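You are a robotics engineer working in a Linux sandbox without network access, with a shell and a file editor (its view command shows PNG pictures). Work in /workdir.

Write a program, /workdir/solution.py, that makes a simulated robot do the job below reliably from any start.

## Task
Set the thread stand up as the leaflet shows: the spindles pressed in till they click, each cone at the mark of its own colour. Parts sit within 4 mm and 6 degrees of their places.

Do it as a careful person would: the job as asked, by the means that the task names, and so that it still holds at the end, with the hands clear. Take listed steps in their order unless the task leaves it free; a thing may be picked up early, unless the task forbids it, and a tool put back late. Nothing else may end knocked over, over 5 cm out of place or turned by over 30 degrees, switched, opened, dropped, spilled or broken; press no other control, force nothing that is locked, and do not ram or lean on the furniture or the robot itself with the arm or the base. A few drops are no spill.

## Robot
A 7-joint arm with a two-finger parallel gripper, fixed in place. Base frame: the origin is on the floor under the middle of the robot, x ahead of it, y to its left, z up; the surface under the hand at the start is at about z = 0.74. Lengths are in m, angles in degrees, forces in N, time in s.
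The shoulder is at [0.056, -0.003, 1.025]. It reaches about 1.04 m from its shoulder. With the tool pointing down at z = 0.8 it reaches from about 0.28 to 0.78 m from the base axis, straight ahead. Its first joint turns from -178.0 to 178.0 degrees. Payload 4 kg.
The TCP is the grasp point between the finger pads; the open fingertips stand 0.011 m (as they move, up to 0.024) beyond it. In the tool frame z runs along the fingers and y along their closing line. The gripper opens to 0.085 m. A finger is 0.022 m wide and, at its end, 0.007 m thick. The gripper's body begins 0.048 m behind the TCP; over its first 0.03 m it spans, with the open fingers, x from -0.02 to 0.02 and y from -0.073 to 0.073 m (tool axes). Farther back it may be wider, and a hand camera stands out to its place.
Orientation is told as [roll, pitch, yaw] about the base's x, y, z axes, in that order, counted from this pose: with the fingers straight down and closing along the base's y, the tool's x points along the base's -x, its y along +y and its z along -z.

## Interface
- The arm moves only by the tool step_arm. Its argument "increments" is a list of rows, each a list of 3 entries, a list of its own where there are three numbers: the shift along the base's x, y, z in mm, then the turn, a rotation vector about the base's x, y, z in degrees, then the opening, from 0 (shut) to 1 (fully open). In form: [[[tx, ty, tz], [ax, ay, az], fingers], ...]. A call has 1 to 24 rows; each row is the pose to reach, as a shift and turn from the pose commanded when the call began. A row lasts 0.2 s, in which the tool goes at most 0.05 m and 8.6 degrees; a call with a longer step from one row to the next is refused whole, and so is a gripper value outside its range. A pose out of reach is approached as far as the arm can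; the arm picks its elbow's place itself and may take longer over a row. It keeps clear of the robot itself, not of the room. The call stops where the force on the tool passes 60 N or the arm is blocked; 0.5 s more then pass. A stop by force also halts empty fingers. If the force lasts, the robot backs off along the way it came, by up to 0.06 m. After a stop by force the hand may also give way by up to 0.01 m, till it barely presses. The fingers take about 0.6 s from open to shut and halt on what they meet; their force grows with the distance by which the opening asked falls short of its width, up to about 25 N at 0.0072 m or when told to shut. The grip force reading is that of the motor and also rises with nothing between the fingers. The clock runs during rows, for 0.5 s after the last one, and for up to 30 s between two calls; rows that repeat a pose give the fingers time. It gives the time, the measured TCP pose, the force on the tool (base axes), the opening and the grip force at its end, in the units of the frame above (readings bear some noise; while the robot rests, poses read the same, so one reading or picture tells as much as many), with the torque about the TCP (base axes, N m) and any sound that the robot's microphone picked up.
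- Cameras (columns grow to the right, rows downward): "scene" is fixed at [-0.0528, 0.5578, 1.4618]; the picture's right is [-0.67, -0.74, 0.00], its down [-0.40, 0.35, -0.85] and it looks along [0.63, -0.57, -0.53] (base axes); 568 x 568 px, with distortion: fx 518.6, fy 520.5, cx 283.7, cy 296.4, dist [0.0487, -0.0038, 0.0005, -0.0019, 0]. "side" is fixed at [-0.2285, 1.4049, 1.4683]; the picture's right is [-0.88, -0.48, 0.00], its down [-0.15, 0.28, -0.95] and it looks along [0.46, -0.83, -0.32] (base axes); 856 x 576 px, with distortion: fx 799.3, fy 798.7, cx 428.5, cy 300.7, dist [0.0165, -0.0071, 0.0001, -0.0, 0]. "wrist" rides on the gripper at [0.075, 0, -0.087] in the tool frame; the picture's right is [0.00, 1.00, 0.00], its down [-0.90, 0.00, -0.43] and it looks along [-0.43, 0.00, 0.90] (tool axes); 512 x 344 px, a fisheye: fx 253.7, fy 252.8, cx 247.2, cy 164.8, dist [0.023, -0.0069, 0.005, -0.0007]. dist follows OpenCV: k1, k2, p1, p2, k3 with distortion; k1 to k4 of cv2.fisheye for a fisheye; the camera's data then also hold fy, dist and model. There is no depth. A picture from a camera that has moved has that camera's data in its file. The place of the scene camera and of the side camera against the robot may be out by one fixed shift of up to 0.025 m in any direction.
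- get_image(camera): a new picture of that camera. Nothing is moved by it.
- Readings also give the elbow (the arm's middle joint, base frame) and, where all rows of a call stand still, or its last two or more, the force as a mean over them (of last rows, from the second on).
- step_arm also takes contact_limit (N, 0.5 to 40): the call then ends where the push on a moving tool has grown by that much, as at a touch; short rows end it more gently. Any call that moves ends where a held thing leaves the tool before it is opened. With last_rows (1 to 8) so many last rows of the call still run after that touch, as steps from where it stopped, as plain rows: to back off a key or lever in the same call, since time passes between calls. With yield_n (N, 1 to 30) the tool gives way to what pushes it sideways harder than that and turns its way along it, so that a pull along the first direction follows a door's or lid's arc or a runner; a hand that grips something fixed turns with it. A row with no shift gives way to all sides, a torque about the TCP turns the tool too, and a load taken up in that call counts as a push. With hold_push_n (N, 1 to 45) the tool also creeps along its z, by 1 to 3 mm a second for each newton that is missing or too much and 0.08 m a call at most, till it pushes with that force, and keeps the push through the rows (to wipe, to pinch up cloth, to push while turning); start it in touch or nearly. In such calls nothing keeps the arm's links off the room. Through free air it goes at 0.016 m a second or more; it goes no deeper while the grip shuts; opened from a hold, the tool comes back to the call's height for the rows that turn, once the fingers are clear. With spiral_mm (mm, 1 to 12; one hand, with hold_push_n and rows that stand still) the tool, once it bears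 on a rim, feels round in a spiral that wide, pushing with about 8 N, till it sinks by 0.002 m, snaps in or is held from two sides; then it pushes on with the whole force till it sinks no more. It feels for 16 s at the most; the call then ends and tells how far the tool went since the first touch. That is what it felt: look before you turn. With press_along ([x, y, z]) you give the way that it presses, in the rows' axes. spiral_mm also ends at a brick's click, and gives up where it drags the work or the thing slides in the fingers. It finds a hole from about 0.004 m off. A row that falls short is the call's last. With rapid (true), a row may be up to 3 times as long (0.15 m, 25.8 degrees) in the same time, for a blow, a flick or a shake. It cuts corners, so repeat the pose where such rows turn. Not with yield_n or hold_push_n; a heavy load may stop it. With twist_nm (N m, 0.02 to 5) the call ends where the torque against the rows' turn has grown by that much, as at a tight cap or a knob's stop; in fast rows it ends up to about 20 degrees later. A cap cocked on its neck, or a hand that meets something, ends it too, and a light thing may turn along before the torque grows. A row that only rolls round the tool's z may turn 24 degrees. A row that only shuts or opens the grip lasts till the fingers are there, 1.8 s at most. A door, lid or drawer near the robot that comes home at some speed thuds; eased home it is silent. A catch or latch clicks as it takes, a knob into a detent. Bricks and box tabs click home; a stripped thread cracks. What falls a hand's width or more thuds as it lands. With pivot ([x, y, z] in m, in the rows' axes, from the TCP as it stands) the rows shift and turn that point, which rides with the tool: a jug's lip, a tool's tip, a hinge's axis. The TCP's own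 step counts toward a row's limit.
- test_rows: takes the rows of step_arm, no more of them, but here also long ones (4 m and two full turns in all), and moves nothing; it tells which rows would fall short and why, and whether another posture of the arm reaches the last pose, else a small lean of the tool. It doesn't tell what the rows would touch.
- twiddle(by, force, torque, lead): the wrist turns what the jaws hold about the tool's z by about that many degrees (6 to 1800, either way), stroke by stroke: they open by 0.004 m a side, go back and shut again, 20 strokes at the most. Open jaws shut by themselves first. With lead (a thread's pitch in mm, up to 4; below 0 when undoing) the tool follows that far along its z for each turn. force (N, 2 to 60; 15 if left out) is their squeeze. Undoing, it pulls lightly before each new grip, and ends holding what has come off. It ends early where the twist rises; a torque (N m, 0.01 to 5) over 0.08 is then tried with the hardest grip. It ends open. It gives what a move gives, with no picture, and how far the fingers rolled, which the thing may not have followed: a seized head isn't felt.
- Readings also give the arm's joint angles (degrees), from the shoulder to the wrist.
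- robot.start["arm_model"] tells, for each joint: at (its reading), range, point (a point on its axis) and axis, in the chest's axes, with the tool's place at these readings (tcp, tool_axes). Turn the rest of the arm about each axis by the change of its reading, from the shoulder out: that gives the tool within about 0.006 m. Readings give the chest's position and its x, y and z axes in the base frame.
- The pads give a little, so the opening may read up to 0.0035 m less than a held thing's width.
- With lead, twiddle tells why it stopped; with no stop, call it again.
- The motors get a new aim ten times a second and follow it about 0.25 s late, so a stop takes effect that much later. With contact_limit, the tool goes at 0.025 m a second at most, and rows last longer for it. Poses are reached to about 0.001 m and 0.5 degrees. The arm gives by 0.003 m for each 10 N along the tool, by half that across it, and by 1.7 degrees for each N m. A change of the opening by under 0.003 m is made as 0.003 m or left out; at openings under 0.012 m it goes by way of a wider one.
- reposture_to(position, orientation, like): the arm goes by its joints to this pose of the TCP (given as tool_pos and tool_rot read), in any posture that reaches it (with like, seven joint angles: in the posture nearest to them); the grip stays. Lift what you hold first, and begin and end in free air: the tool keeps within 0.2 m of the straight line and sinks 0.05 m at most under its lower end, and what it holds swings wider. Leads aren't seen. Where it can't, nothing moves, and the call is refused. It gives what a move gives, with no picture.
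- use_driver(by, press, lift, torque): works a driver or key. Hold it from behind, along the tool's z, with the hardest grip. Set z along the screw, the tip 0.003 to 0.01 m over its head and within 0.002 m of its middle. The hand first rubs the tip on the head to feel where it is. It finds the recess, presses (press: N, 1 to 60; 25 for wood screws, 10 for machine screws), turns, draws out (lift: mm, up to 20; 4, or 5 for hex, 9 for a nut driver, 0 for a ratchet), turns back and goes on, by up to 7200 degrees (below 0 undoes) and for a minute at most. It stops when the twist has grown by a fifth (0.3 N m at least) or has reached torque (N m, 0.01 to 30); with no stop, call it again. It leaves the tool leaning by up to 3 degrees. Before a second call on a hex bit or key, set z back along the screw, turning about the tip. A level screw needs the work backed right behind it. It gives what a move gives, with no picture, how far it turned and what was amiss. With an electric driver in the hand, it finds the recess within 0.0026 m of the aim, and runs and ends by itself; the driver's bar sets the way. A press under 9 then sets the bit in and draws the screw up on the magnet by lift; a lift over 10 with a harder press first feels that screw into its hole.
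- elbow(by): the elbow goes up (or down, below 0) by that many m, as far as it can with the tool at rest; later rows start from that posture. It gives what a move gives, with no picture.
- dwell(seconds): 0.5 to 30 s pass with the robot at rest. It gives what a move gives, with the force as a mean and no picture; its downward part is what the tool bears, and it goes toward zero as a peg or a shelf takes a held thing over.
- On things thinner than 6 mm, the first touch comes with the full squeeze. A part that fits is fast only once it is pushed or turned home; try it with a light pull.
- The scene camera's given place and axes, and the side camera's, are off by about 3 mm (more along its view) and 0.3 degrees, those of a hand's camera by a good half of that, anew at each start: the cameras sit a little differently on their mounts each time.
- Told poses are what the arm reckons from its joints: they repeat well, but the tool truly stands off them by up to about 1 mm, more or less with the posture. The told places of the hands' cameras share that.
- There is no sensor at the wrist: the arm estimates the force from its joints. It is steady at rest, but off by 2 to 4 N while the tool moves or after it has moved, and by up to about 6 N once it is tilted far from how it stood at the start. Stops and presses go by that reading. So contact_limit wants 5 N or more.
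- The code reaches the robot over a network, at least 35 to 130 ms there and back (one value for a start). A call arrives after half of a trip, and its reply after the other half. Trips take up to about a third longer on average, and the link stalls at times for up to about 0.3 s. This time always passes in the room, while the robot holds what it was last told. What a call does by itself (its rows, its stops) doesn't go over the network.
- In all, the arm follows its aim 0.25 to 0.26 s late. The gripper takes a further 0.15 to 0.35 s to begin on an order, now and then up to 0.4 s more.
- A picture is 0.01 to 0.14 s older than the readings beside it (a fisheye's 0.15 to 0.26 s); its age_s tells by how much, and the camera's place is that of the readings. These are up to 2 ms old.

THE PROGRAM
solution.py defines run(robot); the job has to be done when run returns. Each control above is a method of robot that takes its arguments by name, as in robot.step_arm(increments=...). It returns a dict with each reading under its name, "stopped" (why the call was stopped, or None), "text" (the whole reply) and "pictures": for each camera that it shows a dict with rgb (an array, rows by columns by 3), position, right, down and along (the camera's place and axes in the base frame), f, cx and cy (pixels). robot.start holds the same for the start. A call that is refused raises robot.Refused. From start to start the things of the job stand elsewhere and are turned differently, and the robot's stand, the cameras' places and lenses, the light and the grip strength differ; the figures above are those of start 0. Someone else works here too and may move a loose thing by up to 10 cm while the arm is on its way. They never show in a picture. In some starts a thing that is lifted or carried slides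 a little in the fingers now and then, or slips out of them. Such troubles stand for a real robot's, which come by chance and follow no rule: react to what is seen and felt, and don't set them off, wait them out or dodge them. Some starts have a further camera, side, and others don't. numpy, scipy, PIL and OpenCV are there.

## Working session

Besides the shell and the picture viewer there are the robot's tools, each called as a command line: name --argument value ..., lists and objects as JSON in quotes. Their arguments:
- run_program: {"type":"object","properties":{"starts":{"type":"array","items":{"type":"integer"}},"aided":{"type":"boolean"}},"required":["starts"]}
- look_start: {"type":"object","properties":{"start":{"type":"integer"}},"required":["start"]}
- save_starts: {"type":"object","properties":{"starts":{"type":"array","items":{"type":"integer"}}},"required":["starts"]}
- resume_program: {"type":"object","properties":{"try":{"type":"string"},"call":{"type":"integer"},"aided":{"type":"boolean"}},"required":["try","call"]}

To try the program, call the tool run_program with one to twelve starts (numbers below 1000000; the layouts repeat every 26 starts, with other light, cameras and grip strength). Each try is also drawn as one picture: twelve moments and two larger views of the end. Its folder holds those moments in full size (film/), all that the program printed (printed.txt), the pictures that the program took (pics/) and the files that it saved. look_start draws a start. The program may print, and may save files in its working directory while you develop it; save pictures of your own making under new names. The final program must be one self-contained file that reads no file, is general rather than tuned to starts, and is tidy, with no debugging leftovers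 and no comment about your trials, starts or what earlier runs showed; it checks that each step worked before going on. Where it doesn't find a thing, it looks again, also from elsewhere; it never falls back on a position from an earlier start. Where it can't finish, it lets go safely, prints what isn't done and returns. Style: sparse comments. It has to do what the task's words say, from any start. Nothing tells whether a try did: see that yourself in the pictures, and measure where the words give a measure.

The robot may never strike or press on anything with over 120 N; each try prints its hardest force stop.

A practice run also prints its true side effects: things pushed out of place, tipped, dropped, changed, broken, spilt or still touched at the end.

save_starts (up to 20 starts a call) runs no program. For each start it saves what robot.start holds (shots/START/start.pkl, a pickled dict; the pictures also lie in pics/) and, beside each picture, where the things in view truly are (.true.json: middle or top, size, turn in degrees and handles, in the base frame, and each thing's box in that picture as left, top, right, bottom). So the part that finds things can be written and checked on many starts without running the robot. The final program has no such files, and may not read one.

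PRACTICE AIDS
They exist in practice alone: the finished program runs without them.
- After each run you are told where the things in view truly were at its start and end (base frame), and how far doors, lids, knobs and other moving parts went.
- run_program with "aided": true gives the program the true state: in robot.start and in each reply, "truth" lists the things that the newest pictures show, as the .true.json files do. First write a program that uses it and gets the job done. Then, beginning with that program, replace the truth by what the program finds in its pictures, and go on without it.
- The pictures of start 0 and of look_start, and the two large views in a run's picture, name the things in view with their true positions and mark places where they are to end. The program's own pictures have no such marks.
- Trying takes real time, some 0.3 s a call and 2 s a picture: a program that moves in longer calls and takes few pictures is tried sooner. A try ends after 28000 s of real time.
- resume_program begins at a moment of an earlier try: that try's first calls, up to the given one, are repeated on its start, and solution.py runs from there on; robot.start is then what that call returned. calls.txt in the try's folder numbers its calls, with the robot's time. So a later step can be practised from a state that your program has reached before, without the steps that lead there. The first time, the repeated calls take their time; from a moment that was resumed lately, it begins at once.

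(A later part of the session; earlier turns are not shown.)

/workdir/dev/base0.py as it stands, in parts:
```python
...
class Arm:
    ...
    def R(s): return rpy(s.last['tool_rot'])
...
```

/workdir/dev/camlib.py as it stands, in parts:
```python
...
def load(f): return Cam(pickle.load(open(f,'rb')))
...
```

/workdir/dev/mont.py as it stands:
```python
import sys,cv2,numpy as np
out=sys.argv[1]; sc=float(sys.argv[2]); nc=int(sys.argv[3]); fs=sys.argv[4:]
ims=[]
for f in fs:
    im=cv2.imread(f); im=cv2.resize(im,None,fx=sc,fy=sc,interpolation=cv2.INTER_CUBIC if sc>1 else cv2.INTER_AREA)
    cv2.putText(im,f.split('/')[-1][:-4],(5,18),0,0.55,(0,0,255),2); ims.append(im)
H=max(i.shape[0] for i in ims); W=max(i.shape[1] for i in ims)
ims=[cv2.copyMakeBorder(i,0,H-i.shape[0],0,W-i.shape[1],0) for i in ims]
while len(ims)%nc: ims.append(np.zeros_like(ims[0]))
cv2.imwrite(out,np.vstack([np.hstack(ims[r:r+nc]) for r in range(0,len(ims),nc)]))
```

```bash
cd /workdir; for d in runs/007*; do echo $d; grep -E '!!' $d/log.txt | cut -c1-170; done
```

```text
runs/007_start0
!!LOST spool spindle [ 0.531 -0.254  0.746] 92 tool [ 0.5199 -0.3198  0.9327]
!!none upright [(array([ 0.614, -0.25 ,  0.793]), 0), (array([ 0.614, -0.15 ,  0.794]), 0), (array([ 0.531, -0.254,  0.746]), 92)]
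!!LOST felt pad [0.514 0.112 0.892] 0 tool [0.5095 0.1093 0.9071]
!!MOVED 03_1a felt pad [0.514 0.112 0.892] [0.513 0.113 0.758] 0
!!LOST felt pad [0.514 0.113 0.891] 0 tool [0.5089 0.1096 0.9058]
!!MOVED 04_0a felt pad [0.514 0.113 0.891] [0.513 0.113 0.758] 0
runs/007_start1
!!LOST felt pad [0.547 0.269 0.758] 0 tool [0.5436 0.2654 0.8889]
!!LOST felt pad [0.546 0.269 0.758] 0 tool [0.544  0.2654 0.834 ]
!!LOST felt pad [0.547 0.269 0.758] 0 tool [0.5428 0.2641 0.9022]
!!LOST yellow thread cone [0.794 0.291 0.794] 0 tool [0.789  0.2913 0.9726]
runs/007_start14
!!LOST felt pad [ 0.614 -0.1    0.867] 1 tool [ 0.6082 -0.1009  0.8815]
!!MOVED 03_1a felt pad [ 0.614 -0.1    0.867] [ 0.613 -0.1    0.763] 0
!!LOST felt pad [ 0.614 -0.1    0.763] 0 tool [ 0.6083 -0.1008  0.7902]
!!none upright [(array([0.753, 0.104, 0.762]), 95)]
runs/007_start2
!!LOST felt pad [0.514 0.163 0.893] 1 tool [0.5096 0.1596 0.9073]
!!MOVED 03_1a felt pad [0.514 0.163 0.893] [0.514 0.164 0.758] 0
!!LOST felt pad [0.514 0.164 0.893] 0 tool [0.5094 0.1604 0.9074]
!!MOVED 04_0a felt pad [0.514 0.164 0.893] [0.514 0.164 0.758] 0
!!LOST yellow thread cone [0.754 0.256 0.8  ] 0 tool [0.7622 0.2632 0.9491]
runs/007_start3
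!!LOST felt pad [0.513 0.164 0.893] 0 tool [0.5097 0.1601 0.9073]
!!MOVED 03_1a felt pad [0.513 0.164 0.893] [0.515 0.159 0.763] 34
!!LOST felt pad [ 0.614 -0.2    0.868] 0 tool [ 0.6079 -0.2006  0.8822]
!!MOVED 04_0a felt pad [ 0.614 -0.2    0.868] [ 0.614 -0.2    0.763] 0
!!MOVED 04_0d felt pad [0.514 0.159 0.763] [0.514 0.163 0.758] 0
!!LOST felt pad [0.557 0.312 0.761] 33 tool [0.5437 0.315  0.9073]
runs/007_start4
!!LOST felt pad [ 0.613 -0.1    0.867] 0 tool [ 0.608  -0.1006  0.8814]
!!MOVED 03_1a felt pad [ 0.613 -0.1    0.867] [ 0.613 -0.1    0.763] 0
!!LOST felt pad [0.53  0.341 0.758] 0 tool [0.527  0.3366 0.8341]
runs/007_start5
!!LOST felt pad [0.514 0.163 0.894] 0 tool [0.5099 0.1599 0.9074]
!!MOVED 03_1a felt pad [0.514 0.163 0.894] [0.512 0.16  0.763] 32
!!LOST felt pad [0.53  0.242 0.894] 0 tool [0.5264 0.2372 0.9073]
!!MOVED 04_0a felt pad [0.53  0.242 0.894] [0.53  0.241 0.758] 0
!!LOST felt pad [0.531 0.241 0.758] 0 tool [0.5267 0.2368 0.9077]
!!LOST felt pad [0.53  0.241 0.758] 0 tool [0.5271 0.2372 0.8134]
runs/007_start9
!!LOST felt pad [0.565 0.162 0.893] 1 tool [0.561  0.1596 0.9074]
!!MOVED 03_1a felt pad [0.565 0.162 0.893] [0.564 0.162 0.758] 0
!!LOST felt pad [0.564 0.162 0.893] 0 tool [0.5592 0.1589 0.907 ]
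!!MOVED 04_0a felt pad [0.564 0.162 0.893] [0.564 0.162 0.758] 0
!!MOVED 04_1g spool spindle [ 0.607 -0.095  0.787] [ 0.553 -0.107  0.744] 90
!!MOVED 06_0g spool spindle [ 0.608 -0.198  0.787] [ 0.556 -0.206  0.745] 90
!!MOVED 08_0g felt pad [0.607 0.    0.759] [0.589 0.    0.743] 0
!!none upright [(array([0.764, 0.274, 0.769]), 96)]
!!MOVED 10_0g cone holder [ 0.542 -0.066  0.753] [ 0.536 -0.021  0.753] 95
!!MOVED 10_0g felt pad [ 0.605 -0.1    0.76 ] [ 0.582 -0.039  0.764] 96
!!MOVED 10_0g cone holder [ 0.578 -0.133  0.753] [ 0.572 -0.154  0.753] 95
!!MOVED 10_0g spool spindle [ 0.553 -0.107  0.744] [ 0.554 -0.112  0.745] 90
!!MOVED 11_0g cone holder [ 0.536 -0.021  0.753] [ 0.549 -0.007  0.757] 104
!!MOVED 11_0g cone holder [0.579 0.002 0.759] [ 0.502 -0.029  0.753] 95
!!MOVED 13_0g guide mast [ 0.672 -0.1    0.885] [ 0.5   -0.121  0.788] 80
```

```bash
cd /workdir; cat > dev/rel.py <<'E'
import sys,re,glob
for d in sorted(glob.glob('runs/007*')):
    if d.endswith('start9'): continue
    cur=None; out=[]
    for l in open(d+'/log.txt'):
        if l.startswith('=='): cur=[l[3:].strip(),[],[]]; out.append(cur)
        elif 'REL' in l:
            m=re.search(r'REL (\w+) .* ([-\d.]+),([-\d.]+),([-\d.]+) tilt (\w+) yaw \S+ gap (\S+) (\S+)',l); cur[1].append((m[1],[float(m[i]) for i in(2,3,4)],m[5],m[6],m[7]))
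        elif cur and ('left the tool' in l or 'LOST' in l): cur[2].append(l.strip()[:60])
    print(d)
    import numpy as np
    for n,r,e in out:
        if not r: continue
        ch=max(np.abs(np.array(x[1])-r[0][1]).max() for x in r); tl=max(int(x[2]) if x[2]!='None' else 0 for x in r)
        if (ch>2.2 or tl>1 or e) and not ('pad' in n and ch<2.2 and tl<2 and not any('left' in x or x.startswith('t ') for x in e)): print('  ',n,' | '.join(f"{x[0]} {x[1][0]:.0f},{x[1][1]:.0f},{x[1][2]:.0f} t{x[2]} {float(x[3])*1000:.1f} {x[4]}" for x in r),[x for x in e if x.startswith('t ')])
E
python3 dev/rel.py | cut -c1-260; python3 - <<'E'
import pickle,glob
for d in sorted(glob.glob('/workdir/runs/007*')):
    for n in ('sv1','sv2','cal0'):
        T=pickle.load(open(f'{d}/{n}.pkl','rb'))['truth']
        L=[t for t in T if t['name']=='leaflet']
        if L: print(d[-8:],n,L[0]); break
E
```

```text
runs/007_start0
   spool spindle 2 0 grip 9,-0,34 t0 8.9 24.6 | lift 8,-0,34 t0 8.9 25.1 ['t 86.8 at 519.9,-319.8,932.7 err -0.1,0.2,0.7 -0.4,-0.0,0.3 ']
   felt pad 0 2 grip 0,-0,15 t0 47.2 0.2 | lift -1,0,16 t0 46.9 0.4 ['t 114.5 at 508.7,110.2,772.3 err -0.0,0.1,0.2 -0.2,-0.1,-0.1']
runs/007_start1
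   spool spindle 2 0 grip 9,-0,34 t0 8.7 23.9 | lift 9,0,37 t1 8.7 23.6 | hover 8,-0,36 t1 8.7 23.2 | near 8,-0,36 t1 8.7 23.5 []
   felt pad 2 0 grip -0,-0,15 t0 45.3 6.1 | lift 40,-1,125 t0 44.0 0.1 ['t 149.2 at 543.5,265.0,771.9 err -0.1,-0.1,-0.2 0.1,0.0,0.0 ', 't 150.8 at 543.6,265.4,888.9 err -0.0,0.3,-18.2 -0.1,0.2,-0.']
   felt pad 2 1 grip 0,-0,16 t0 41.2 16.5 | lift 22,1,73 t0 43.7 0.1 ['t 161.1 at 544.0,265.4,834.0 err 0.4,0.3,-73.1 0.2,-0.1,0.0 ']
   felt pad 2 2 grip -0,0,15 t0 45.0 2.2 | lift 44,-0,138 t0 44.0 0.0 ['t 171.2 at 542.5,264.7,772.2 err -0.1,-0.4,0.1 0.2,-0.1,-0.0', 't 172.6 at 542.8,264.1,902.2 err 0.2,-1.0,-4.9 0.1,-0.1,-0.1']
   yellow thread cone 0 0 grip 9,-0,27 t0 44.0 24.1 | lift 73,-3,163 t0 31.9 1.7 ['t 257.1 at 789.0,291.3,972.6 err -0.5,-0.4,0.3 -0.1,-0.2,-0.']
runs/007_start14
   felt pad 0 2 grip 4,2,21 t0 48.9 3.1 | lift 4,-0,28 t0 44.7 0.1 ['t 155.7 at 608.3,-100.8,790.2 err 0.4,0.1,-116.9 0.1,-0.1,-0']
   felt pad 1 0 grip 3,0,22 t0 43.7 5.1 | lift 2,-2,22 t0 43.2 3.1 | hover 3,-2,23 t0 43.2 2.3 | near 3,-2,23 t0 43.2 3.0 ['t 173.7 at 607.8,-0.8,846.8 err -0.1,-0.8,60.6 -0.2,-0.4,-0.']
runs/007_start2
   felt pad 2 0 grip 0,0,16 t0 44.4 2.5 | lift -0,0,16 t0 44.4 2.5 | hover -0,0,16 t1 44.4 3.1 | near -0,-0,16 t1 44.4 2.4 ['t 172.8 at 608.4,-1.8,784.3 err 0.4,0.3,5.3 -0.1,-0.0,-0.0 F']
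   yellow thread cone 0 0 grip 5,-0,29 t0 42.9 34.0 | lift 49,-0,141 t0 0.0 4.3 ['t 256.6 at 762.2,263.2,949.1 err -0.2,-0.5,-23.6 0.1,0.1,-0.']
runs/007_start3
   felt pad 0 2 grip -0,-0,15 t0 47.4 0.0 | lift -0,0,16 t0 47.7 1.1 | hover -1,1,15 t0 47.7 0.9 ['t 135.9 at 526.1,237.2,772.4 err -0.4,-0.0,0.3 0.2,0.1,-0.1 ']
   felt pad 1 0 grip -1,-0,15 t0 46.4 1.1 | lift 44,-12,140 t33 47.7 0.0 ['t 153.9 at 543.4,314.5,771.5 err -0.5,-0.4,-0.6 0.0,-0.0,-0.']
   felt pad 2 0 grip 4,1,22 t0 42.9 2.2 | lift 3,1,22 t0 43.2 3.4 | hover 4,0,22 t1 43.2 3.3 | near 3,-0,22 t1 43.2 3.7 ['t 190.6 at 609.8,-200.7,785.4 err 0.9,-0.7,8.3 0.0,-0.3,0.2 ']
runs/007_start4
   felt pad 1 0 grip 1,0,16 t0 41.9 22.7 | lift 21,0,73 t0 44.8 0.0 ['t 148.9 at 527.0,336.6,834.1 err -0.1,-0.1,-73.0 -0.1,-0.2,0']
   felt pad 1 1 grip 1,-0,16 t0 45.4 2.3 | lift 0,-0,16 t0 45.4 1.9 | hover 1,-0,16 t0 45.4 1.8 | near 1,-0,15 t0 45.4 2.3 ['t 168.9 at 609.5,-0.8,844.1 err 0.7,0.5,64.8 -0.1,-0.2,0.0 F']
runs/007_start5
   felt pad 0 2 grip -1,-0,15 t0 47.1 0.0 | lift -1,1,14 t0 47.7 0.7 ['t 117.9 at 526.0,236.9,771.6 err -0.5,-0.3,-0.5 0.1,0.1,-0.1']
   felt pad 1 1 grip 0,0,15 t0 46.0 1.5 | lift 46,-0,143 t0 46.4 0.0 ['t 134.4 at 526.7,236.8,907.7 err 0.2,-0.4,0.6 0.1,-0.2,-0.2 ']
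   felt pad 1 2 grip -0,-0,16 t0 42.4 14.1 | lift 15,0,54 t0 44.8 0.0 ['t 145.4 at 527.1,237.2,813.4 err -0.4,-0.0,-93.7 0.1,-0.1,-0']
7_start0 cal0 {'name': 'leaflet', 'centre': [0.876, -0.131, 0.873], 'size': [0.42, 0.193, 0.265], 'yaw': -90.0, 'tilt': 0, 'foot_top_z': [0.74, 1.005]}
7_start1 cal0 {'name': 'leaflet', 'centre': [0.876, -0.15, 0.873], 'size': [0.42, 0.193, 0.265], 'yaw': -90.0, 'tilt': 0, 'foot_top_z': [0.74, 1.005]}
_start14 sv2 {'name': 'leaflet', 'centre': [0.877, 0.001, 0.873], 'size': [0.42, 0.193, 0.265], 'yaw': -90.0, 'tilt': 0, 'foot_top_z': [0.74, 1.005]}
7_start2 cal0 {'name': 'leaflet', 'centre': [0.882, -0.09, 0.873], 'size': [0.42, 0.193, 0.265], 'yaw': -91.0, 'tilt': 0, 'foot_top_z': [0.74, 1.005]}
7_start3 cal0 {'name': 'leaflet', 'centre': [0.87, -0.085, 0.873], 'size': [0.42, 0.193, 0.265], 'yaw': -93.0, 'tilt': 0, 'foot_top_z': [0.74, 1.005]}
7_start4 sv2 {'name': 'leaflet', 'centre': [0.87, -0.048, 0.873], 'size': [0.42, 0.193, 0.265], 'yaw': -91.0, 'tilt': 0, 'foot_top_z': [0.74, 1.005]}
7_start5 cal0 {'name': 'leaflet', 'centre': [0.876, -0.1, 0.873], 'size': [0.42, 0.193, 0.265], 'yaw': -90.0, 'tilt': 0, 'foot_top_z': [0.74, 1.005]}
7_start9 cal0 {'name': 'leaflet', 'centre': [0.927, -0.119, 0.873], 'size': [0.42, 0.193, 0.265], 'yaw': -90.0, 'tilt': 0, 'foot_top_z': [0.74, 1.005]}
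```

```bash
cd /workdir; for s in 1 4 5; do echo START $s; awk '/== felt pad/{f=1} /== cone holder/{f=0} f' runs/007_start$s/log.txt | grep -v -E "repo|REL|gap 0.06[0-9]* 0.[0-2]  $" | sed 's/ err [-0-9.,]* [-0-9.,]* / /; s/stopped in row [0-9]*: //' | cut -c1-110; done
```

```text
START 1
== felt pad 0 0
t 95.4 at 613.7,-50.1,970.6 F -1.0,0.1,0.8 gap 0.0387 0.0  
t 102.7 at 509.4,110.2,772.2 F 0.4,-0.2,1.5 gap 0.0465 1.6  
t 104.5 at 509.5,109.8,907.0 F -0.9,1.3,0.8 gap 0.0465 1.8  
t 107.3 at 608.0,-249.7,907.3 F -0.7,0.9,0.6 gap 0.0465 2.1  
t 108.3 at 607.6,-249.5,881.8 F -1.3,0.6,1.6 gap 0.0465 1.6  
t 109.4 at 607.6,-248.9,862.5 F -0.2,0.6,1.0 gap 0.0465 1.0  
t 113.7 at 607.8,-249.7,783.6 F 0.5,1.2,3.1 gap 0.0465 1.6 the force on the tool changed by a 
  END foot z 0.7668
  AT [ 0.613 -0.25   0.763] 0
== felt pad 1 0
t 125.7 at 525.8,187.1,772.5 F -0.7,-0.7,1.6 gap 0.045 1.5  
t 127.4 at 526.0,187.4,907.5 F 0.6,-1.0,0.5 gap 0.045 1.1  
t 130.1 at 608.0,-150.7,907.0 F -1.0,-0.2,0.5 gap 0.045 2.3  
t 131.1 at 608.2,-150.8,882.1 F -0.6,-1.6,0.5 gap 0.045 1.1  
t 132.2 at 607.4,-151.2,862.8 F 0.4,0.3,1.4 gap 0.045 1.3  
t 136.4 at 606.9,-150.7,783.8 F 1.6,0.1,2.3 gap 0.045 1.9 the force on the tool changed by a 
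  END foot z 0.7667
  AT [ 0.614 -0.15   0.763] 0
== felt pad 2 0
t 149.2 at 543.5,265.0,771.9 F 0.3,-0.2,1.2 gap 0.0453 6.1 the held thing left the tool; the  
t 150.8 at 543.6,265.4,888.9 F -0.6,-0.7,0.7 gap 0.044 0.1 the held thing left the tool; the  
!!LOST felt pad [0.547 0.269 0.758] 0 tool [0.5436 0.2654 0.8889]
== felt pad 2 1
t 159.9 at 543.3,265.3,772.7 F 1.5,0.3,0.8 gap 0.0412 16.5  
t 161.1 at 544.0,265.4,834.0 F -0.4,0.0,0.2 gap 0.0437 0.1 the held thing left the tool; the  
!!LOST felt pad [0.546 0.269 0.758] 0 tool [0.544  0.2654 0.834 ]
== felt pad 2 2
t 171.2 at 542.5,264.7,772.2 F -0.4,0.5,3.5 gap 0.045 2.2 the held thing left the tool; the  
t 172.6 at 542.8,264.1,902.2 F 0.5,-0.6,1.5 gap 0.044 0.0 the held thing left the tool; the  
!!LOST felt pad [0.547 0.269 0.758] 0 tool [0.5428 0.2641 0.9022]
START 4
== felt pad 0 0
t 97.4 at 613.3,99.0,969.9 F 1.3,1.8,-0.4 gap 0.0384 0.0  
t 104.1 at 510.8,258.9,772.1 F -0.4,1.7,2.0 gap 0.0467 0.9  
t 106.6 at 511.1,259.1,906.7 F -1.6,2.2,0.1 gap 0.0467 1.1  
t 109.4 at 607.7,-101.1,906.8 F -1.1,2.6,-0.1 gap 0.0467 1.1  
t 110.5 at 608.0,-100.6,881.4 F 0.0,1.7,0.2 gap 0.0467 0.8  
!!LOST felt pad [ 0.613 -0.1    0.867] 0 tool [ 0.608  -0.1006  0.8814]
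t 112.1 at 608.2,-100.5,881.6 F 0.0,1.7,0.2 gap 0.0675 0.1  {'heard': 'thud'}
== felt pad 0 1
!!MOVED 03_1a felt pad [ 0.613 -0.1    0.867] [ 0.613 -0.1    0.763] 0
== felt pad 0 2
t 122.4 at 609.1,-100.8,779.4 F 1.0,2.5,5.0 gap 0.0678 0.9  
t 124.3 at 608.5,-100.7,784.3 F -4.0,4.3,12.5 gap 0.0442 4.4  
t 126.8 at 608.0,-100.3,906.4 F -0.9,3.4,0.4 gap 0.0435 2.4  
t 127.8 at 608.1,-100.4,906.7 F -1.0,3.5,0.5 gap 0.0435 2.1  
t 128.8 at 608.5,-100.5,881.6 F -0.8,1.7,1.5 gap 0.0435 2.4  
t 129.8 at 606.1,-100.0,870.0 F -0.1,0.2,0.6 gap 0.0435 2.5  
t 134.0 at 606.7,-100.4,785.1 F -0.8,2.4,2.4 gap 0.0435 1.9  
  END foot z 0.7605
  AT [ 0.613 -0.1    0.763] 0
== felt pad 1 0
t 147.8 at 527.3,336.9,773.3 F -0.3,1.2,-1.1 gap 0.0419 22.7  
t 148.9 at 527.0,336.6,834.1 F -0.2,1.5,-0.1 gap 0.0448 0.0 the held thing left the tool; the  
!!LOST felt pad [0.53  0.341 0.758] 0 tool [0.527  0.3366 0.8341]
== felt pad 1 1
t 160.6 at 527.0,337.3,772.8 F -1.3,2.0,3.3 gap 0.0454 2.3  
t 162.4 at 526.8,337.2,906.9 F -0.4,0.7,-0.4 gap 0.0454 1.9  
t 165.5 at 608.8,-1.2,907.7 F -0.9,3.8,-0.2 gap 0.0454 1.8  
t 166.5 at 608.6,-1.3,882.3 F -0.4,2.5,1.4 gap 0.0454 1.8  
t 167.7 at 609.2,-1.0,864.6 F -0.5,3.5,-1.0 gap 0.0454 2.3  
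t 168.9 at 609.5,-0.8,844.1 F -1.1,1.7,0.5 gap 0.0454 2.2 the held thing left the tool; the  
  END foot z 0.8258
  AT [0.614 0.    0.763] 0
== felt pad 2 0
t 180.8 at 543.3,414.4,771.8 F -0.6,1.8,1.5 gap 0.0445 3.3  
t 182.6 at 543.3,414.8,906.9 F -0.5,1.1,-1.4 gap 0.0445 2.8  
t 185.1 at 609.1,97.5,906.8 F -1.5,3.1,0.7 gap 0.0445 3.0  
t 186.1 at 608.4,97.4,881.0 F 0.2,1.8,-1.0 gap 0.0445 3.4  
t 187.1 at 608.0,97.5,862.6 F -1.6,2.4,0.8 gap 0.0445 2.8  
t 191.3 at 607.7,97.1,784.3 F 0.2,3.1,2.8 gap 0.0435 11.1 the force on the tool changed by a 
  END foot z 0.7673
  AT [0.614 0.1   0.763] 0
START 5
== felt pad 0 0
t 95.2 at 613.9,-0.2,969.9 F 0.1,1.1,-2.2 gap 0.0388 0.1  
t 102.5 at 509.9,159.5,772.2 F 0.3,1.6,-0.7 gap 0.0471 0.6  
t 104.3 at 509.9,159.9,907.4 F -1.9,1.8,-2.0 gap 0.0471 0.8  
!!LOST felt pad [0.514 0.163 0.894] 0 tool [0.5099 0.1599 0.9074]
t 106.1 at 510.0,159.8,907.3 F -1.9,1.6,-2.1 gap 0.068 0.0  {'heard': 'thud'}
== felt pad 0 1
!!MOVED 03_1a felt pad [0.514 0.163 0.894] [0.512 0.16  0.763] 32
== felt pad 0 2
t 117.9 at 526.0,236.9,771.6 F -1.0,1.2,-0.7 gap 0.0471 0.0 the held thing left the tool; the  
t 119.7 at 526.4,237.2,907.3 F -0.3,1.8,-1.7 gap 0.0477 0.7  
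!!LOST felt pad [0.53  0.242 0.894] 0 tool [0.5264 0.2372 0.9073]
t 121.3 at 526.4,237.2,907.0 F -0.3,1.7,-1.9 gap 0.0684 0.1  {'heard': 'thud'}
== felt pad 1 0
!!MOVED 04_0a felt pad [0.53  0.242 0.894] [0.53  0.241 0.758] 0
== felt pad 1 1
t 132.5 at 526.8,237.2,772.4 F -0.4,2.6,0.4 gap 0.046 1.5  
t 134.4 at 526.7,236.8,907.7 F -1.4,0.4,-0.4 gap 0.0464 0.0 the held thing left the tool; the  {'heard': 'thud
!!LOST felt pad [0.531 0.241 0.758] 0 tool [0.5267 0.2368 0.9077]
== felt pad 1 2
t 144.5 at 526.9,237.4,772.6 F -1.3,0.9,2.4 gap 0.0424 14.1  
t 145.4 at 527.1,237.2,813.4 F -1.5,2.3,-1.4 gap 0.0448 0.0 the held thing left the tool; the  
!!LOST felt pad [0.53  0.241 0.758] 0 tool [0.5271 0.2372 0.8134]
== felt pad 2 0
t 155.8 at 526.3,237.6,772.5 F -2.5,1.5,-1.3 gap 0.0445 2.9  
t 157.6 at 526.9,237.5,907.7 F -0.4,0.9,-1.6 gap 0.0445 2.8  
t 159.9 at 608.2,-2.2,907.2 F 0.2,1.1,-1.1 gap 0.0445 2.8  
t 160.9 at 608.6,-1.5,881.7 F -1.9,1.1,-1.7 gap 0.0445 2.5  
t 162.0 at 608.8,-1.9,863.3 F 0.2,1.9,-2.9 gap 0.0445 2.5  
t 166.3 at 608.6,-1.7,784.4 F -2.6,0.9,-0.6 gap 0.0448 3.0 the force on the tool changed by a 
  END foot z 0.7667
  AT [0.614 0.    0.763] 0
```

```bash
cd /workdir; python3 dev/mont.py v/a.png 1.0 3 runs/007_start0/sv0.png runs/007_start2/sv1.png runs/007_start3/sv2.png runs/007_start4/sv3.png runs/007_start5/sv4.png runs/007_start9/sv4.png runs/007_start14/sv0.png runs/007_start14/sv2.png runs/007_start14/sv3.png runs/007_start0/04_0g.png runs/007_start9/08_0g.png runs/007_start9/11_0g.png
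```

```text
[ WARN:0@0.110] global loadsave.cpp:275 findDecoder imread_('runs/007_start0/04_0g.png'): can't open/read file: check file path/integrity
Traceback (most recent call last):
  File "/workdir/dev/mont.py", line 5, in <module>
    im=cv2.imread(f); im=cv2.resize(im,None,fx=sc,fy=sc,interpolation=cv2.INTER_CUBIC if sc>1 else cv2.INTER_AREA)
                         ~~~~~~~~~~^^^^^^^^^^^^^^^^^^^^^^^^^^^^^^^^^^^^^^^^^^^^^^^^^^^^^^^^^^^^^^^^^^^^^^^^^^^^^^^
cv2.error: OpenCV(4.12.0) /io/opencv/modules/imgproc/src/resize.cpp:4208: error: (-215:Assertion failed) !ssize.empty() in function 'resize'
```

View /workdir/v/a.png

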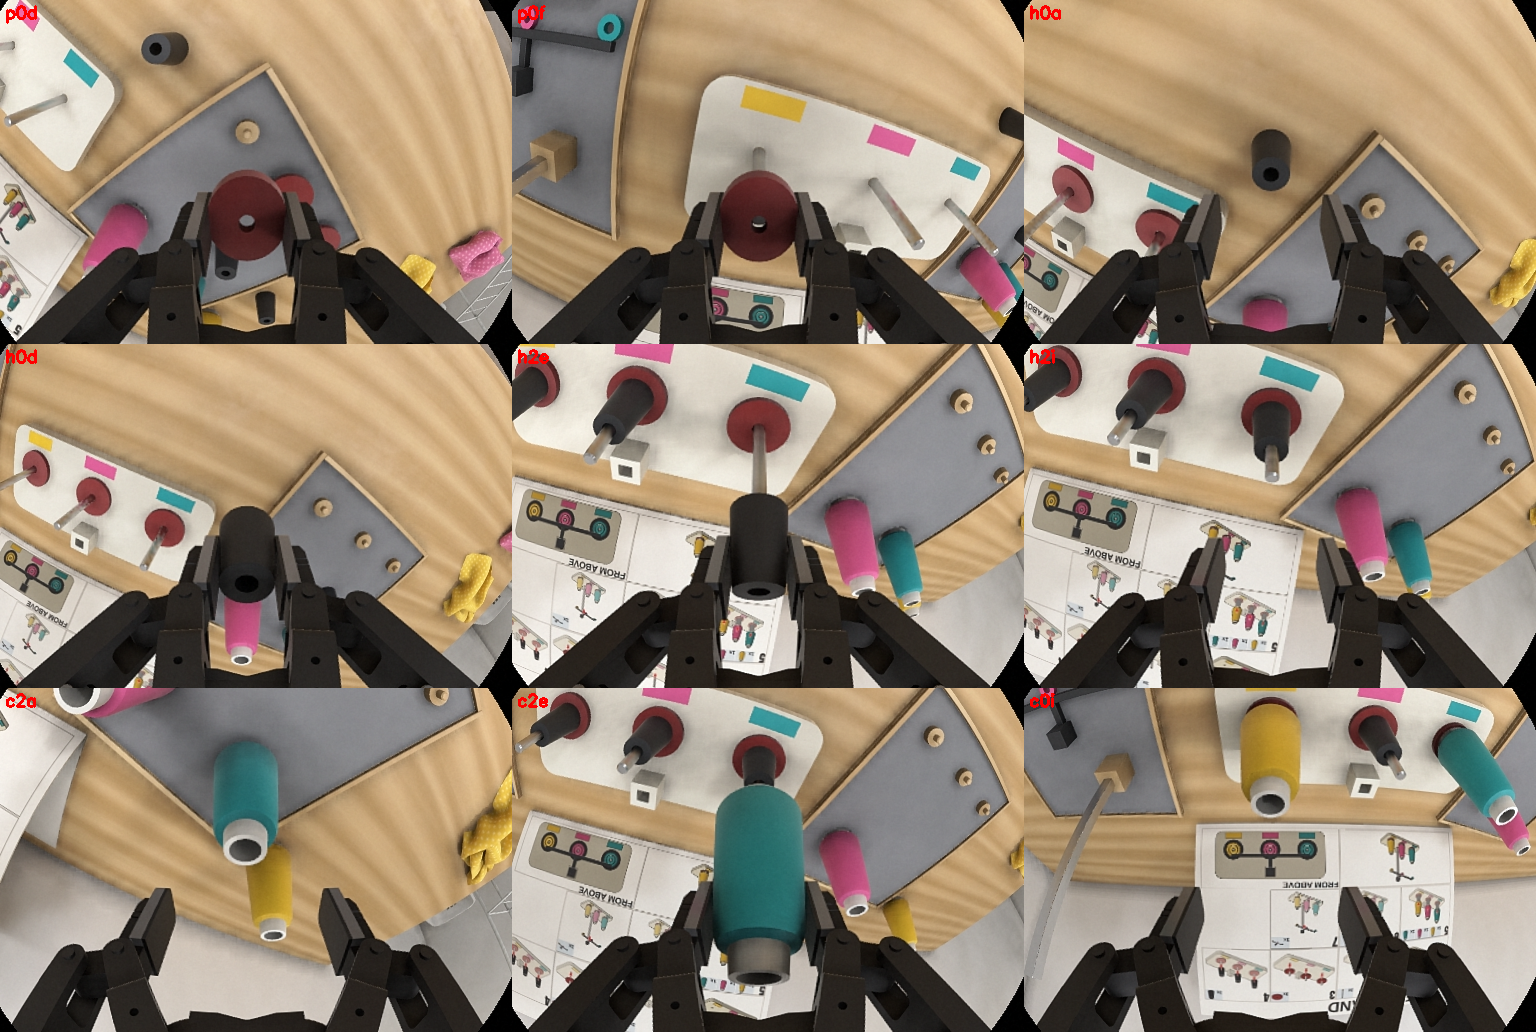

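```bash
cd /workdir; python3 dev/mont.py v/a.png 1.0 3 runs/007_start0/sv0.png runs/007_start2/sv1.png runs/007_start3/sv2.png runs/007_start4/sv3.png runs/007_start5/sv4.png runs/007_start9/sv4.png runs/007_start14/sv0.png runs/007_start14/sv2.png runs/007_start14/sv3.png runs/007_start0/06_0g.png runs/007_start9/08_0g.png runs/007_start9/11_0g.png && echo ok
```

```text
ok
```

View /workdir/v/a.png

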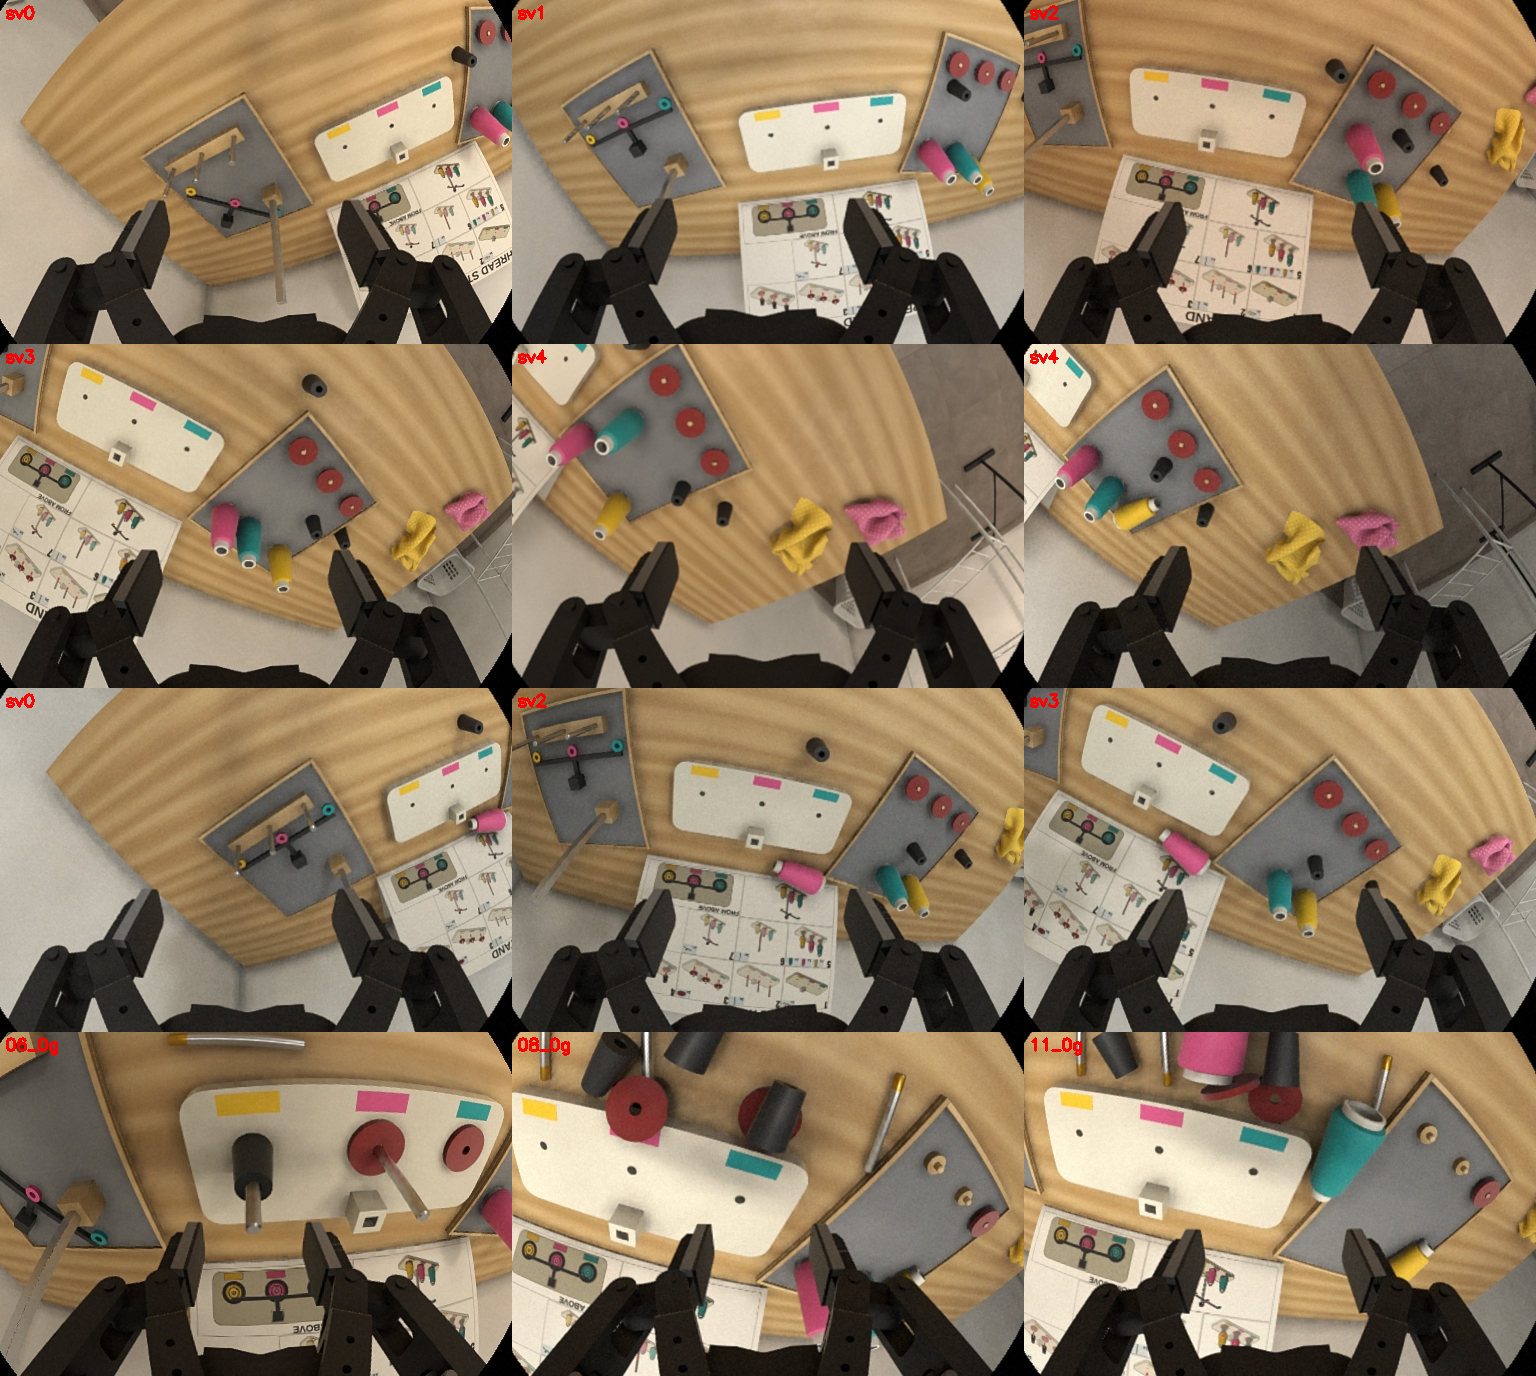

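```bash
cd /workdir; mkdir -p src
cat > src/10_geometry.py <<'E'
"""Sets up the thread stand: spindles, felt pads, cone holders, cones, mast and thread guide."""
import itertools

import cv2
import numpy as np
from scipy.spatial.transform import Rotation

TABLE = 0.74
EX, EY, UP = np.eye(3)
TOOL_DOWN = np.diag([-1.0, 1.0, -1.0])


def unit(v):
    v = np.asarray(v, float)
    return v / (np.linalg.norm(v, axis=-1, keepdims=True) + 1e-12)


def norm(v):
    return float(np.linalg.norm(v))


def turn(rotvec):
    return Rotation.from_rotvec(rotvec).as_matrix()


def rotvec(R):
    return Rotation.from_matrix(R).as_rotvec()


def rot_z(degrees):
    c, s = np.cos(np.radians(degrees)), np.sin(np.radians(degrees))
    return np.array([[c, -s, 0], [s, c, 0], [0, 0, 1]])


def rot_y(degrees):
    c, s = np.cos(np.radians(degrees)), np.sin(np.radians(degrees))
    return np.array([[c, 0, s], [0, 1, 0], [-s, 0, c]])


def heading(v):
    return float(np.degrees(np.arctan2(v[1], v[0])))


def angle(a, b):
    return float(np.degrees(np.arccos(np.clip(unit(a) @ unit(b), -1, 1))))


def wrap(degrees, period=360):
    return (degrees + period / 2) % period - period / 2


def align(a, b):
    """The shortest rotation that takes direction a to direction b."""
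    return turn(unit(np.cross(a, b)) * np.radians(angle(a, b)))


def tool_rotation(yaw, lean):
    """Fingers lean from straight down toward yaw; for lean > 0 the camera is below them."""
    return rot_z(yaw) @ rot_y(-lean) @ TOOL_DOWN


class Pose:
    def __init__(self, p, R=np.eye(3)):
        self.p, self.R = np.array(p, float), np.array(R, float)

    def __matmul__(self, other):
        if isinstance(other, Pose):
            return Pose(self.p + self.R @ other.p, self.R @ other.R)
        return np.asarray(other, float) @ self.R.T + self.p

    def inverse(self):
        return Pose(-self.R.T @ self.p, self.R.T)

    def shifted(self, by):
        return Pose(self.p + by, self.R)

    def at_height(self, z):
        return Pose([self.p[0], self.p[1], z], self.R)

    def toward(self, other, share):
        return Pose(self.p + share * (other.p - self.p), turn(share * rotvec(other.R @ self.R.T)) @ self.R)

    @property
    def axis(self):
        return self.R[:, 2]

    @property
    def yaw(self):
        return heading(self.R[:, 0])

    @property
    def tilt(self):
        return angle(self.axis, UP)


def fingertip(gap):
    """How far the fingertips stand beyond the TCP at this opening."""
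    return np.sqrt(0.0571 ** 2 - (gap / 2 - 0.0049) ** 2) - 0.032


def finger_boxes(gap):
    """Convex pieces of both fingers as corner points in the tool frame."""
    y, z = gap / 2, fingertip(gap)
    pieces = [(0.011, [(y, z), (y + 0.007, z), (y + 0.008, z - 0.038), (y, z - 0.038)]),
              (0.008, [(y + 0.007, z - 0.017), (y + 0.014, z - 0.021), (y + 0.017, z - 0.04), (y + 0.007, z - 0.04)]),
              (0.0135, [(y + 0.002, z - 0.038), (y + 0.016, z - 0.038), (y + 0.033, z - 0.051), (y + 0.03, z - 0.061),
                        (y + 0.002, z - 0.05)]),
              (0.0195, [(y + 0.001, z - 0.042), (y + 0.013, z - 0.04), (0.021, -0.079), (0.006, -0.079)]),
              (0.0135, [(y + 0.021, z - 0.05), (y + 0.033, z - 0.052), (y / 6 + 0.066, -0.09), (0.04, -0.09)])]
    return [np.array([(sx * x, side * a, b) for a, b in section for sx in (-1, 1)])
            for x, section in pieces for side in (-1, 1)]
E
cat > src/20_view.py <<'E'


def ramp(x, low, high):
    return np.clip((x - low) / (high - low), 0, 1)


def sample(image, uv):
    uv = uv.astype(np.float32)
    return cv2.remap(image, uv[..., 0], uv[..., 1], cv2.INTER_LINEAR, borderMode=cv2.BORDER_CONSTANT)


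class Lens:
    """What is learnt about the hand camera: its true seat on the hand and its colour cast."""

    def __init__(self):
        self.mount = np.zeros(6)
        self.balance = np.ones(3, np.float32)


class View:
    """A picture of the hand camera with its geometry and its colour maps."""

    def __init__(self, shot, lens, tool, gap):
        self.shot, self.lens, self.tool, self.gap = shot, lens, tool, gap
        u, _, vt = np.linalg.svd(np.array([shot["right"], shot["down"], shot["along"]], float).T)
        self.told = Pose(shot["position"], u @ vt)
        self.focal = np.array([shot["f"], shot.get("fy", shot["f"])])
        self.centre = np.array([shot["cx"], shot["cy"]])
        self.k = np.array(shot["dist"], float)
        self.refresh()

    def place(self):
        self.eye = self.told @ Pose(self.lens.mount[:3], turn(self.lens.mount[3:]))

    def refresh(self):
        self.place()
        self.rgb = cv2.GaussianBlur(self.shot["rgb"].astype(np.float32) * self.lens.balance / 255, (0, 0), 0.6)
        self.free = self.unmasked()
        self.level = float(np.percentile(self.rgb.max(2)[self.free > 0], 60))
        self.hsv = cv2.cvtColor(self.rgb, cv2.COLOR_RGB2HSV)
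        self.maps = {}

    def stretch(self, t):
        k, t2 = self.k, t * t
        return 1 + t2 * (k[0] + t2 * (k[1] + t2 * (k[2] + t2 * k[3])))

    def project(self, points):
        q = (points - self.eye.p) @ self.eye.R
        r = np.hypot(q[..., 0], q[..., 1]) + 1e-12
        t = np.minimum(np.arctan2(r, q[..., 2]), 1.5)
        return q[..., :2] * (t * self.stretch(t) / r)[..., None] * self.focal + self.centre

    def ray(self, uv):
        m = (np.asarray(uv, float) - self.centre) / self.focal
        t = d = np.linalg.norm(m, axis=-1) + 1e-12
        for _ in range(6):
            t = d / self.stretch(t)
        return np.concatenate([m * (np.sin(t) / d)[..., None], np.cos(t)[..., None]], -1) @ self.eye.R.T

    def hit(self, uv, z):
        ray = self.ray(uv)
        return self.eye.p + ray * ((z - self.eye.p[2]) / np.minimum(ray[..., 2], -1e-3))[..., None]

    def pixel_size(self, point):
        return norm(point - self.eye.p) / self.focal[0]

    def sees(self, points):
        return sample(self.free, self.project(np.atleast_2d(points))[None])[0] > 0.99

    def unmasked(self):
        """1 where the picture shows the room rather than the hand or the lens's rim."""
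        h, w = self.shot["rgb"].shape[:2]
        mask = np.zeros((h, w), np.uint8)
        cv2.circle(mask, tuple(int(c) for c in self.centre), int(1.04 * self.focal[0]), 1, -1)
        palm = np.array(list(itertools.product((-0.02, 0.038), (-0.045, 0.045), (-0.058, -0.07))))
        share = np.linspace(0, 1, 7)[:, None, None, None]
        for corners in finger_boxes(self.gap) + [palm]:
            lines = (share * corners[:, None] + (1 - share) * corners[None]).reshape(-1, 3)
            hull = cv2.convexHull(np.round(self.project(self.tool @ lines)).astype(np.int32))
            cv2.fillConvexPoly(mask, hull, 0)
        return cv2.erode(mask, np.ones((5, 5), np.uint8)).astype(np.float32)

    def paint(self, name):
        """How surely each pixel has this colour, from 0 to 1."""
        if name not in self.maps:
            hue, sat, val = self.hsv[..., 0], self.hsv[..., 1], self.hsv[..., 2] / self.level
            if name == "black":
                sure = ramp(val, 0.50, 0.40) * ramp(sat * val, 0.16, 0.11)
            elif name == "white":
                sure = ramp(val, 0.55, 0.7) * ramp(sat, 0.28, 0.18)
            else:
                middle, spread, pale = HUES[name]
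                sure = ramp(np.abs(wrap(hue - middle)), spread + 2, spread - 2) * ramp(sat, pale - 0.05, pale + 0.05)
                sure *= ramp(val, 0.1, 0.16)
            self.maps[name] = (sure * self.free).astype(np.float32)
        return self.maps[name]

    def blobs(self, name, z, least, most):
        """Places at height z of the patches of one colour whose area lies between least and most."""
        mask = cv2.morphologyEx((self.paint(name) > 0.5).astype(np.uint8), cv2.MORPH_OPEN, np.ones((2, 2), np.uint8))
        _, _, stats, middles = cv2.connectedComponentsWithStats(mask)
        places = self.hit(middles[1:] - 0.5, z)
        areas = stats[1:, cv2.CC_STAT_AREA] * (np.linalg.norm(places - self.eye.p, axis=1) / self.focal[0]) ** 2
        return [p for p, a in zip(places, areas) if least < a < most and on_table(p)]


HUES = {"teal": (180, 30, 0.27), "pink": (326, 19, 0.27), "red": (360, 14, 0.3), "yellow": (51, 12, 0.6),
        "brass": (44, 12, 0.62)}


def on_table(p):
    return (0.25 < p[..., 0]) & (np.hypot(p[..., 0], p[..., 1]) < 1.0)
E
cat > dev/lib.py <<'E'
import glob,pickle,sys,os,time
for _f in sorted(glob.glob('/workdir/src/*.py')): exec(compile(open(_f).read(),_f,'exec'))
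np.set_printoptions(precision=2,suppress=True,linewidth=170)
def rpy(r): return Rotation.from_euler('xyz',r,degrees=True).as_matrix()@TOOL_DOWN
def loadv(f,lens):
    p=pickle.load(open(f,'rb')); v=View(p,lens,Pose(p['tool_pos'],rpy(p['tool_rot'])),p.get('gap',0.085)); v.name=os.path.basename(f)[:-4]; v.truth=[t for t in (p.get('truth') or []) if 'centre' in t]; return v
def startv(i,lens):
    s=pickle.load(open(f'/workdir/shots/{i}/start.pkl','rb')); return View(s['pictures']['wrist'],lens,Pose(s['tool_pos'],rpy(s['tool_rot'])),s['finger_gap'])
def img(v,sc=1): 
    return cv2.resize(np.clip(v.rgb/v.level*170,0,255).astype(np.uint8)[...,::-1].copy(),None,fx=sc,fy=sc,interpolation=cv2.INTER_CUBIC)
def grid(ims,nc,f='/workdir/v/a.png'):
    H=max(i.shape[0] for i in ims); W=max(i.shape[1] for i in ims)
    ims=[cv2.copyMakeBorder(i,0,H-i.shape[0],0,W-i.shape[1],0) for i in ims]
    while len(ims)%nc: ims.append(np.zeros_like(ims[0]))
    cv2.imwrite(f,np.vstack([np.hstack(ims[r:r+nc]) for r in range(0,len(ims),nc)]))
E
cat > dev/t1.py <<'E'
from lib import *
L=Lens(); x=pickle.load(open('/workdir/runs/004_start1/he.pk','rb')); L.mount=np.r_[x[:3]*1e-3,np.radians(x[3:])]
ims=[]
for n in ('006_start1/c0i','006_start1/p0d','006_start1/me','007_start1/sv2'):
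    v=loadv(f'/workdir/runs/{n}.pkl',L); im=img(v,1.5); im=np.clip(255*(im/255.)**0.6,0,255).astype(np.uint8)
    cs,_=cv2.findContours(cv2.resize(v.free,None,fx=1.5,fy=1.5).astype(np.uint8),cv2.RETR_LIST,cv2.CHAIN_APPROX_NONE); cv2.drawContours(im,cs,-1,(0,255,0),1); ims.append(im)
grid(ims,2)
E
cd dev; python3 t1.py
```

```text
(no output)
```

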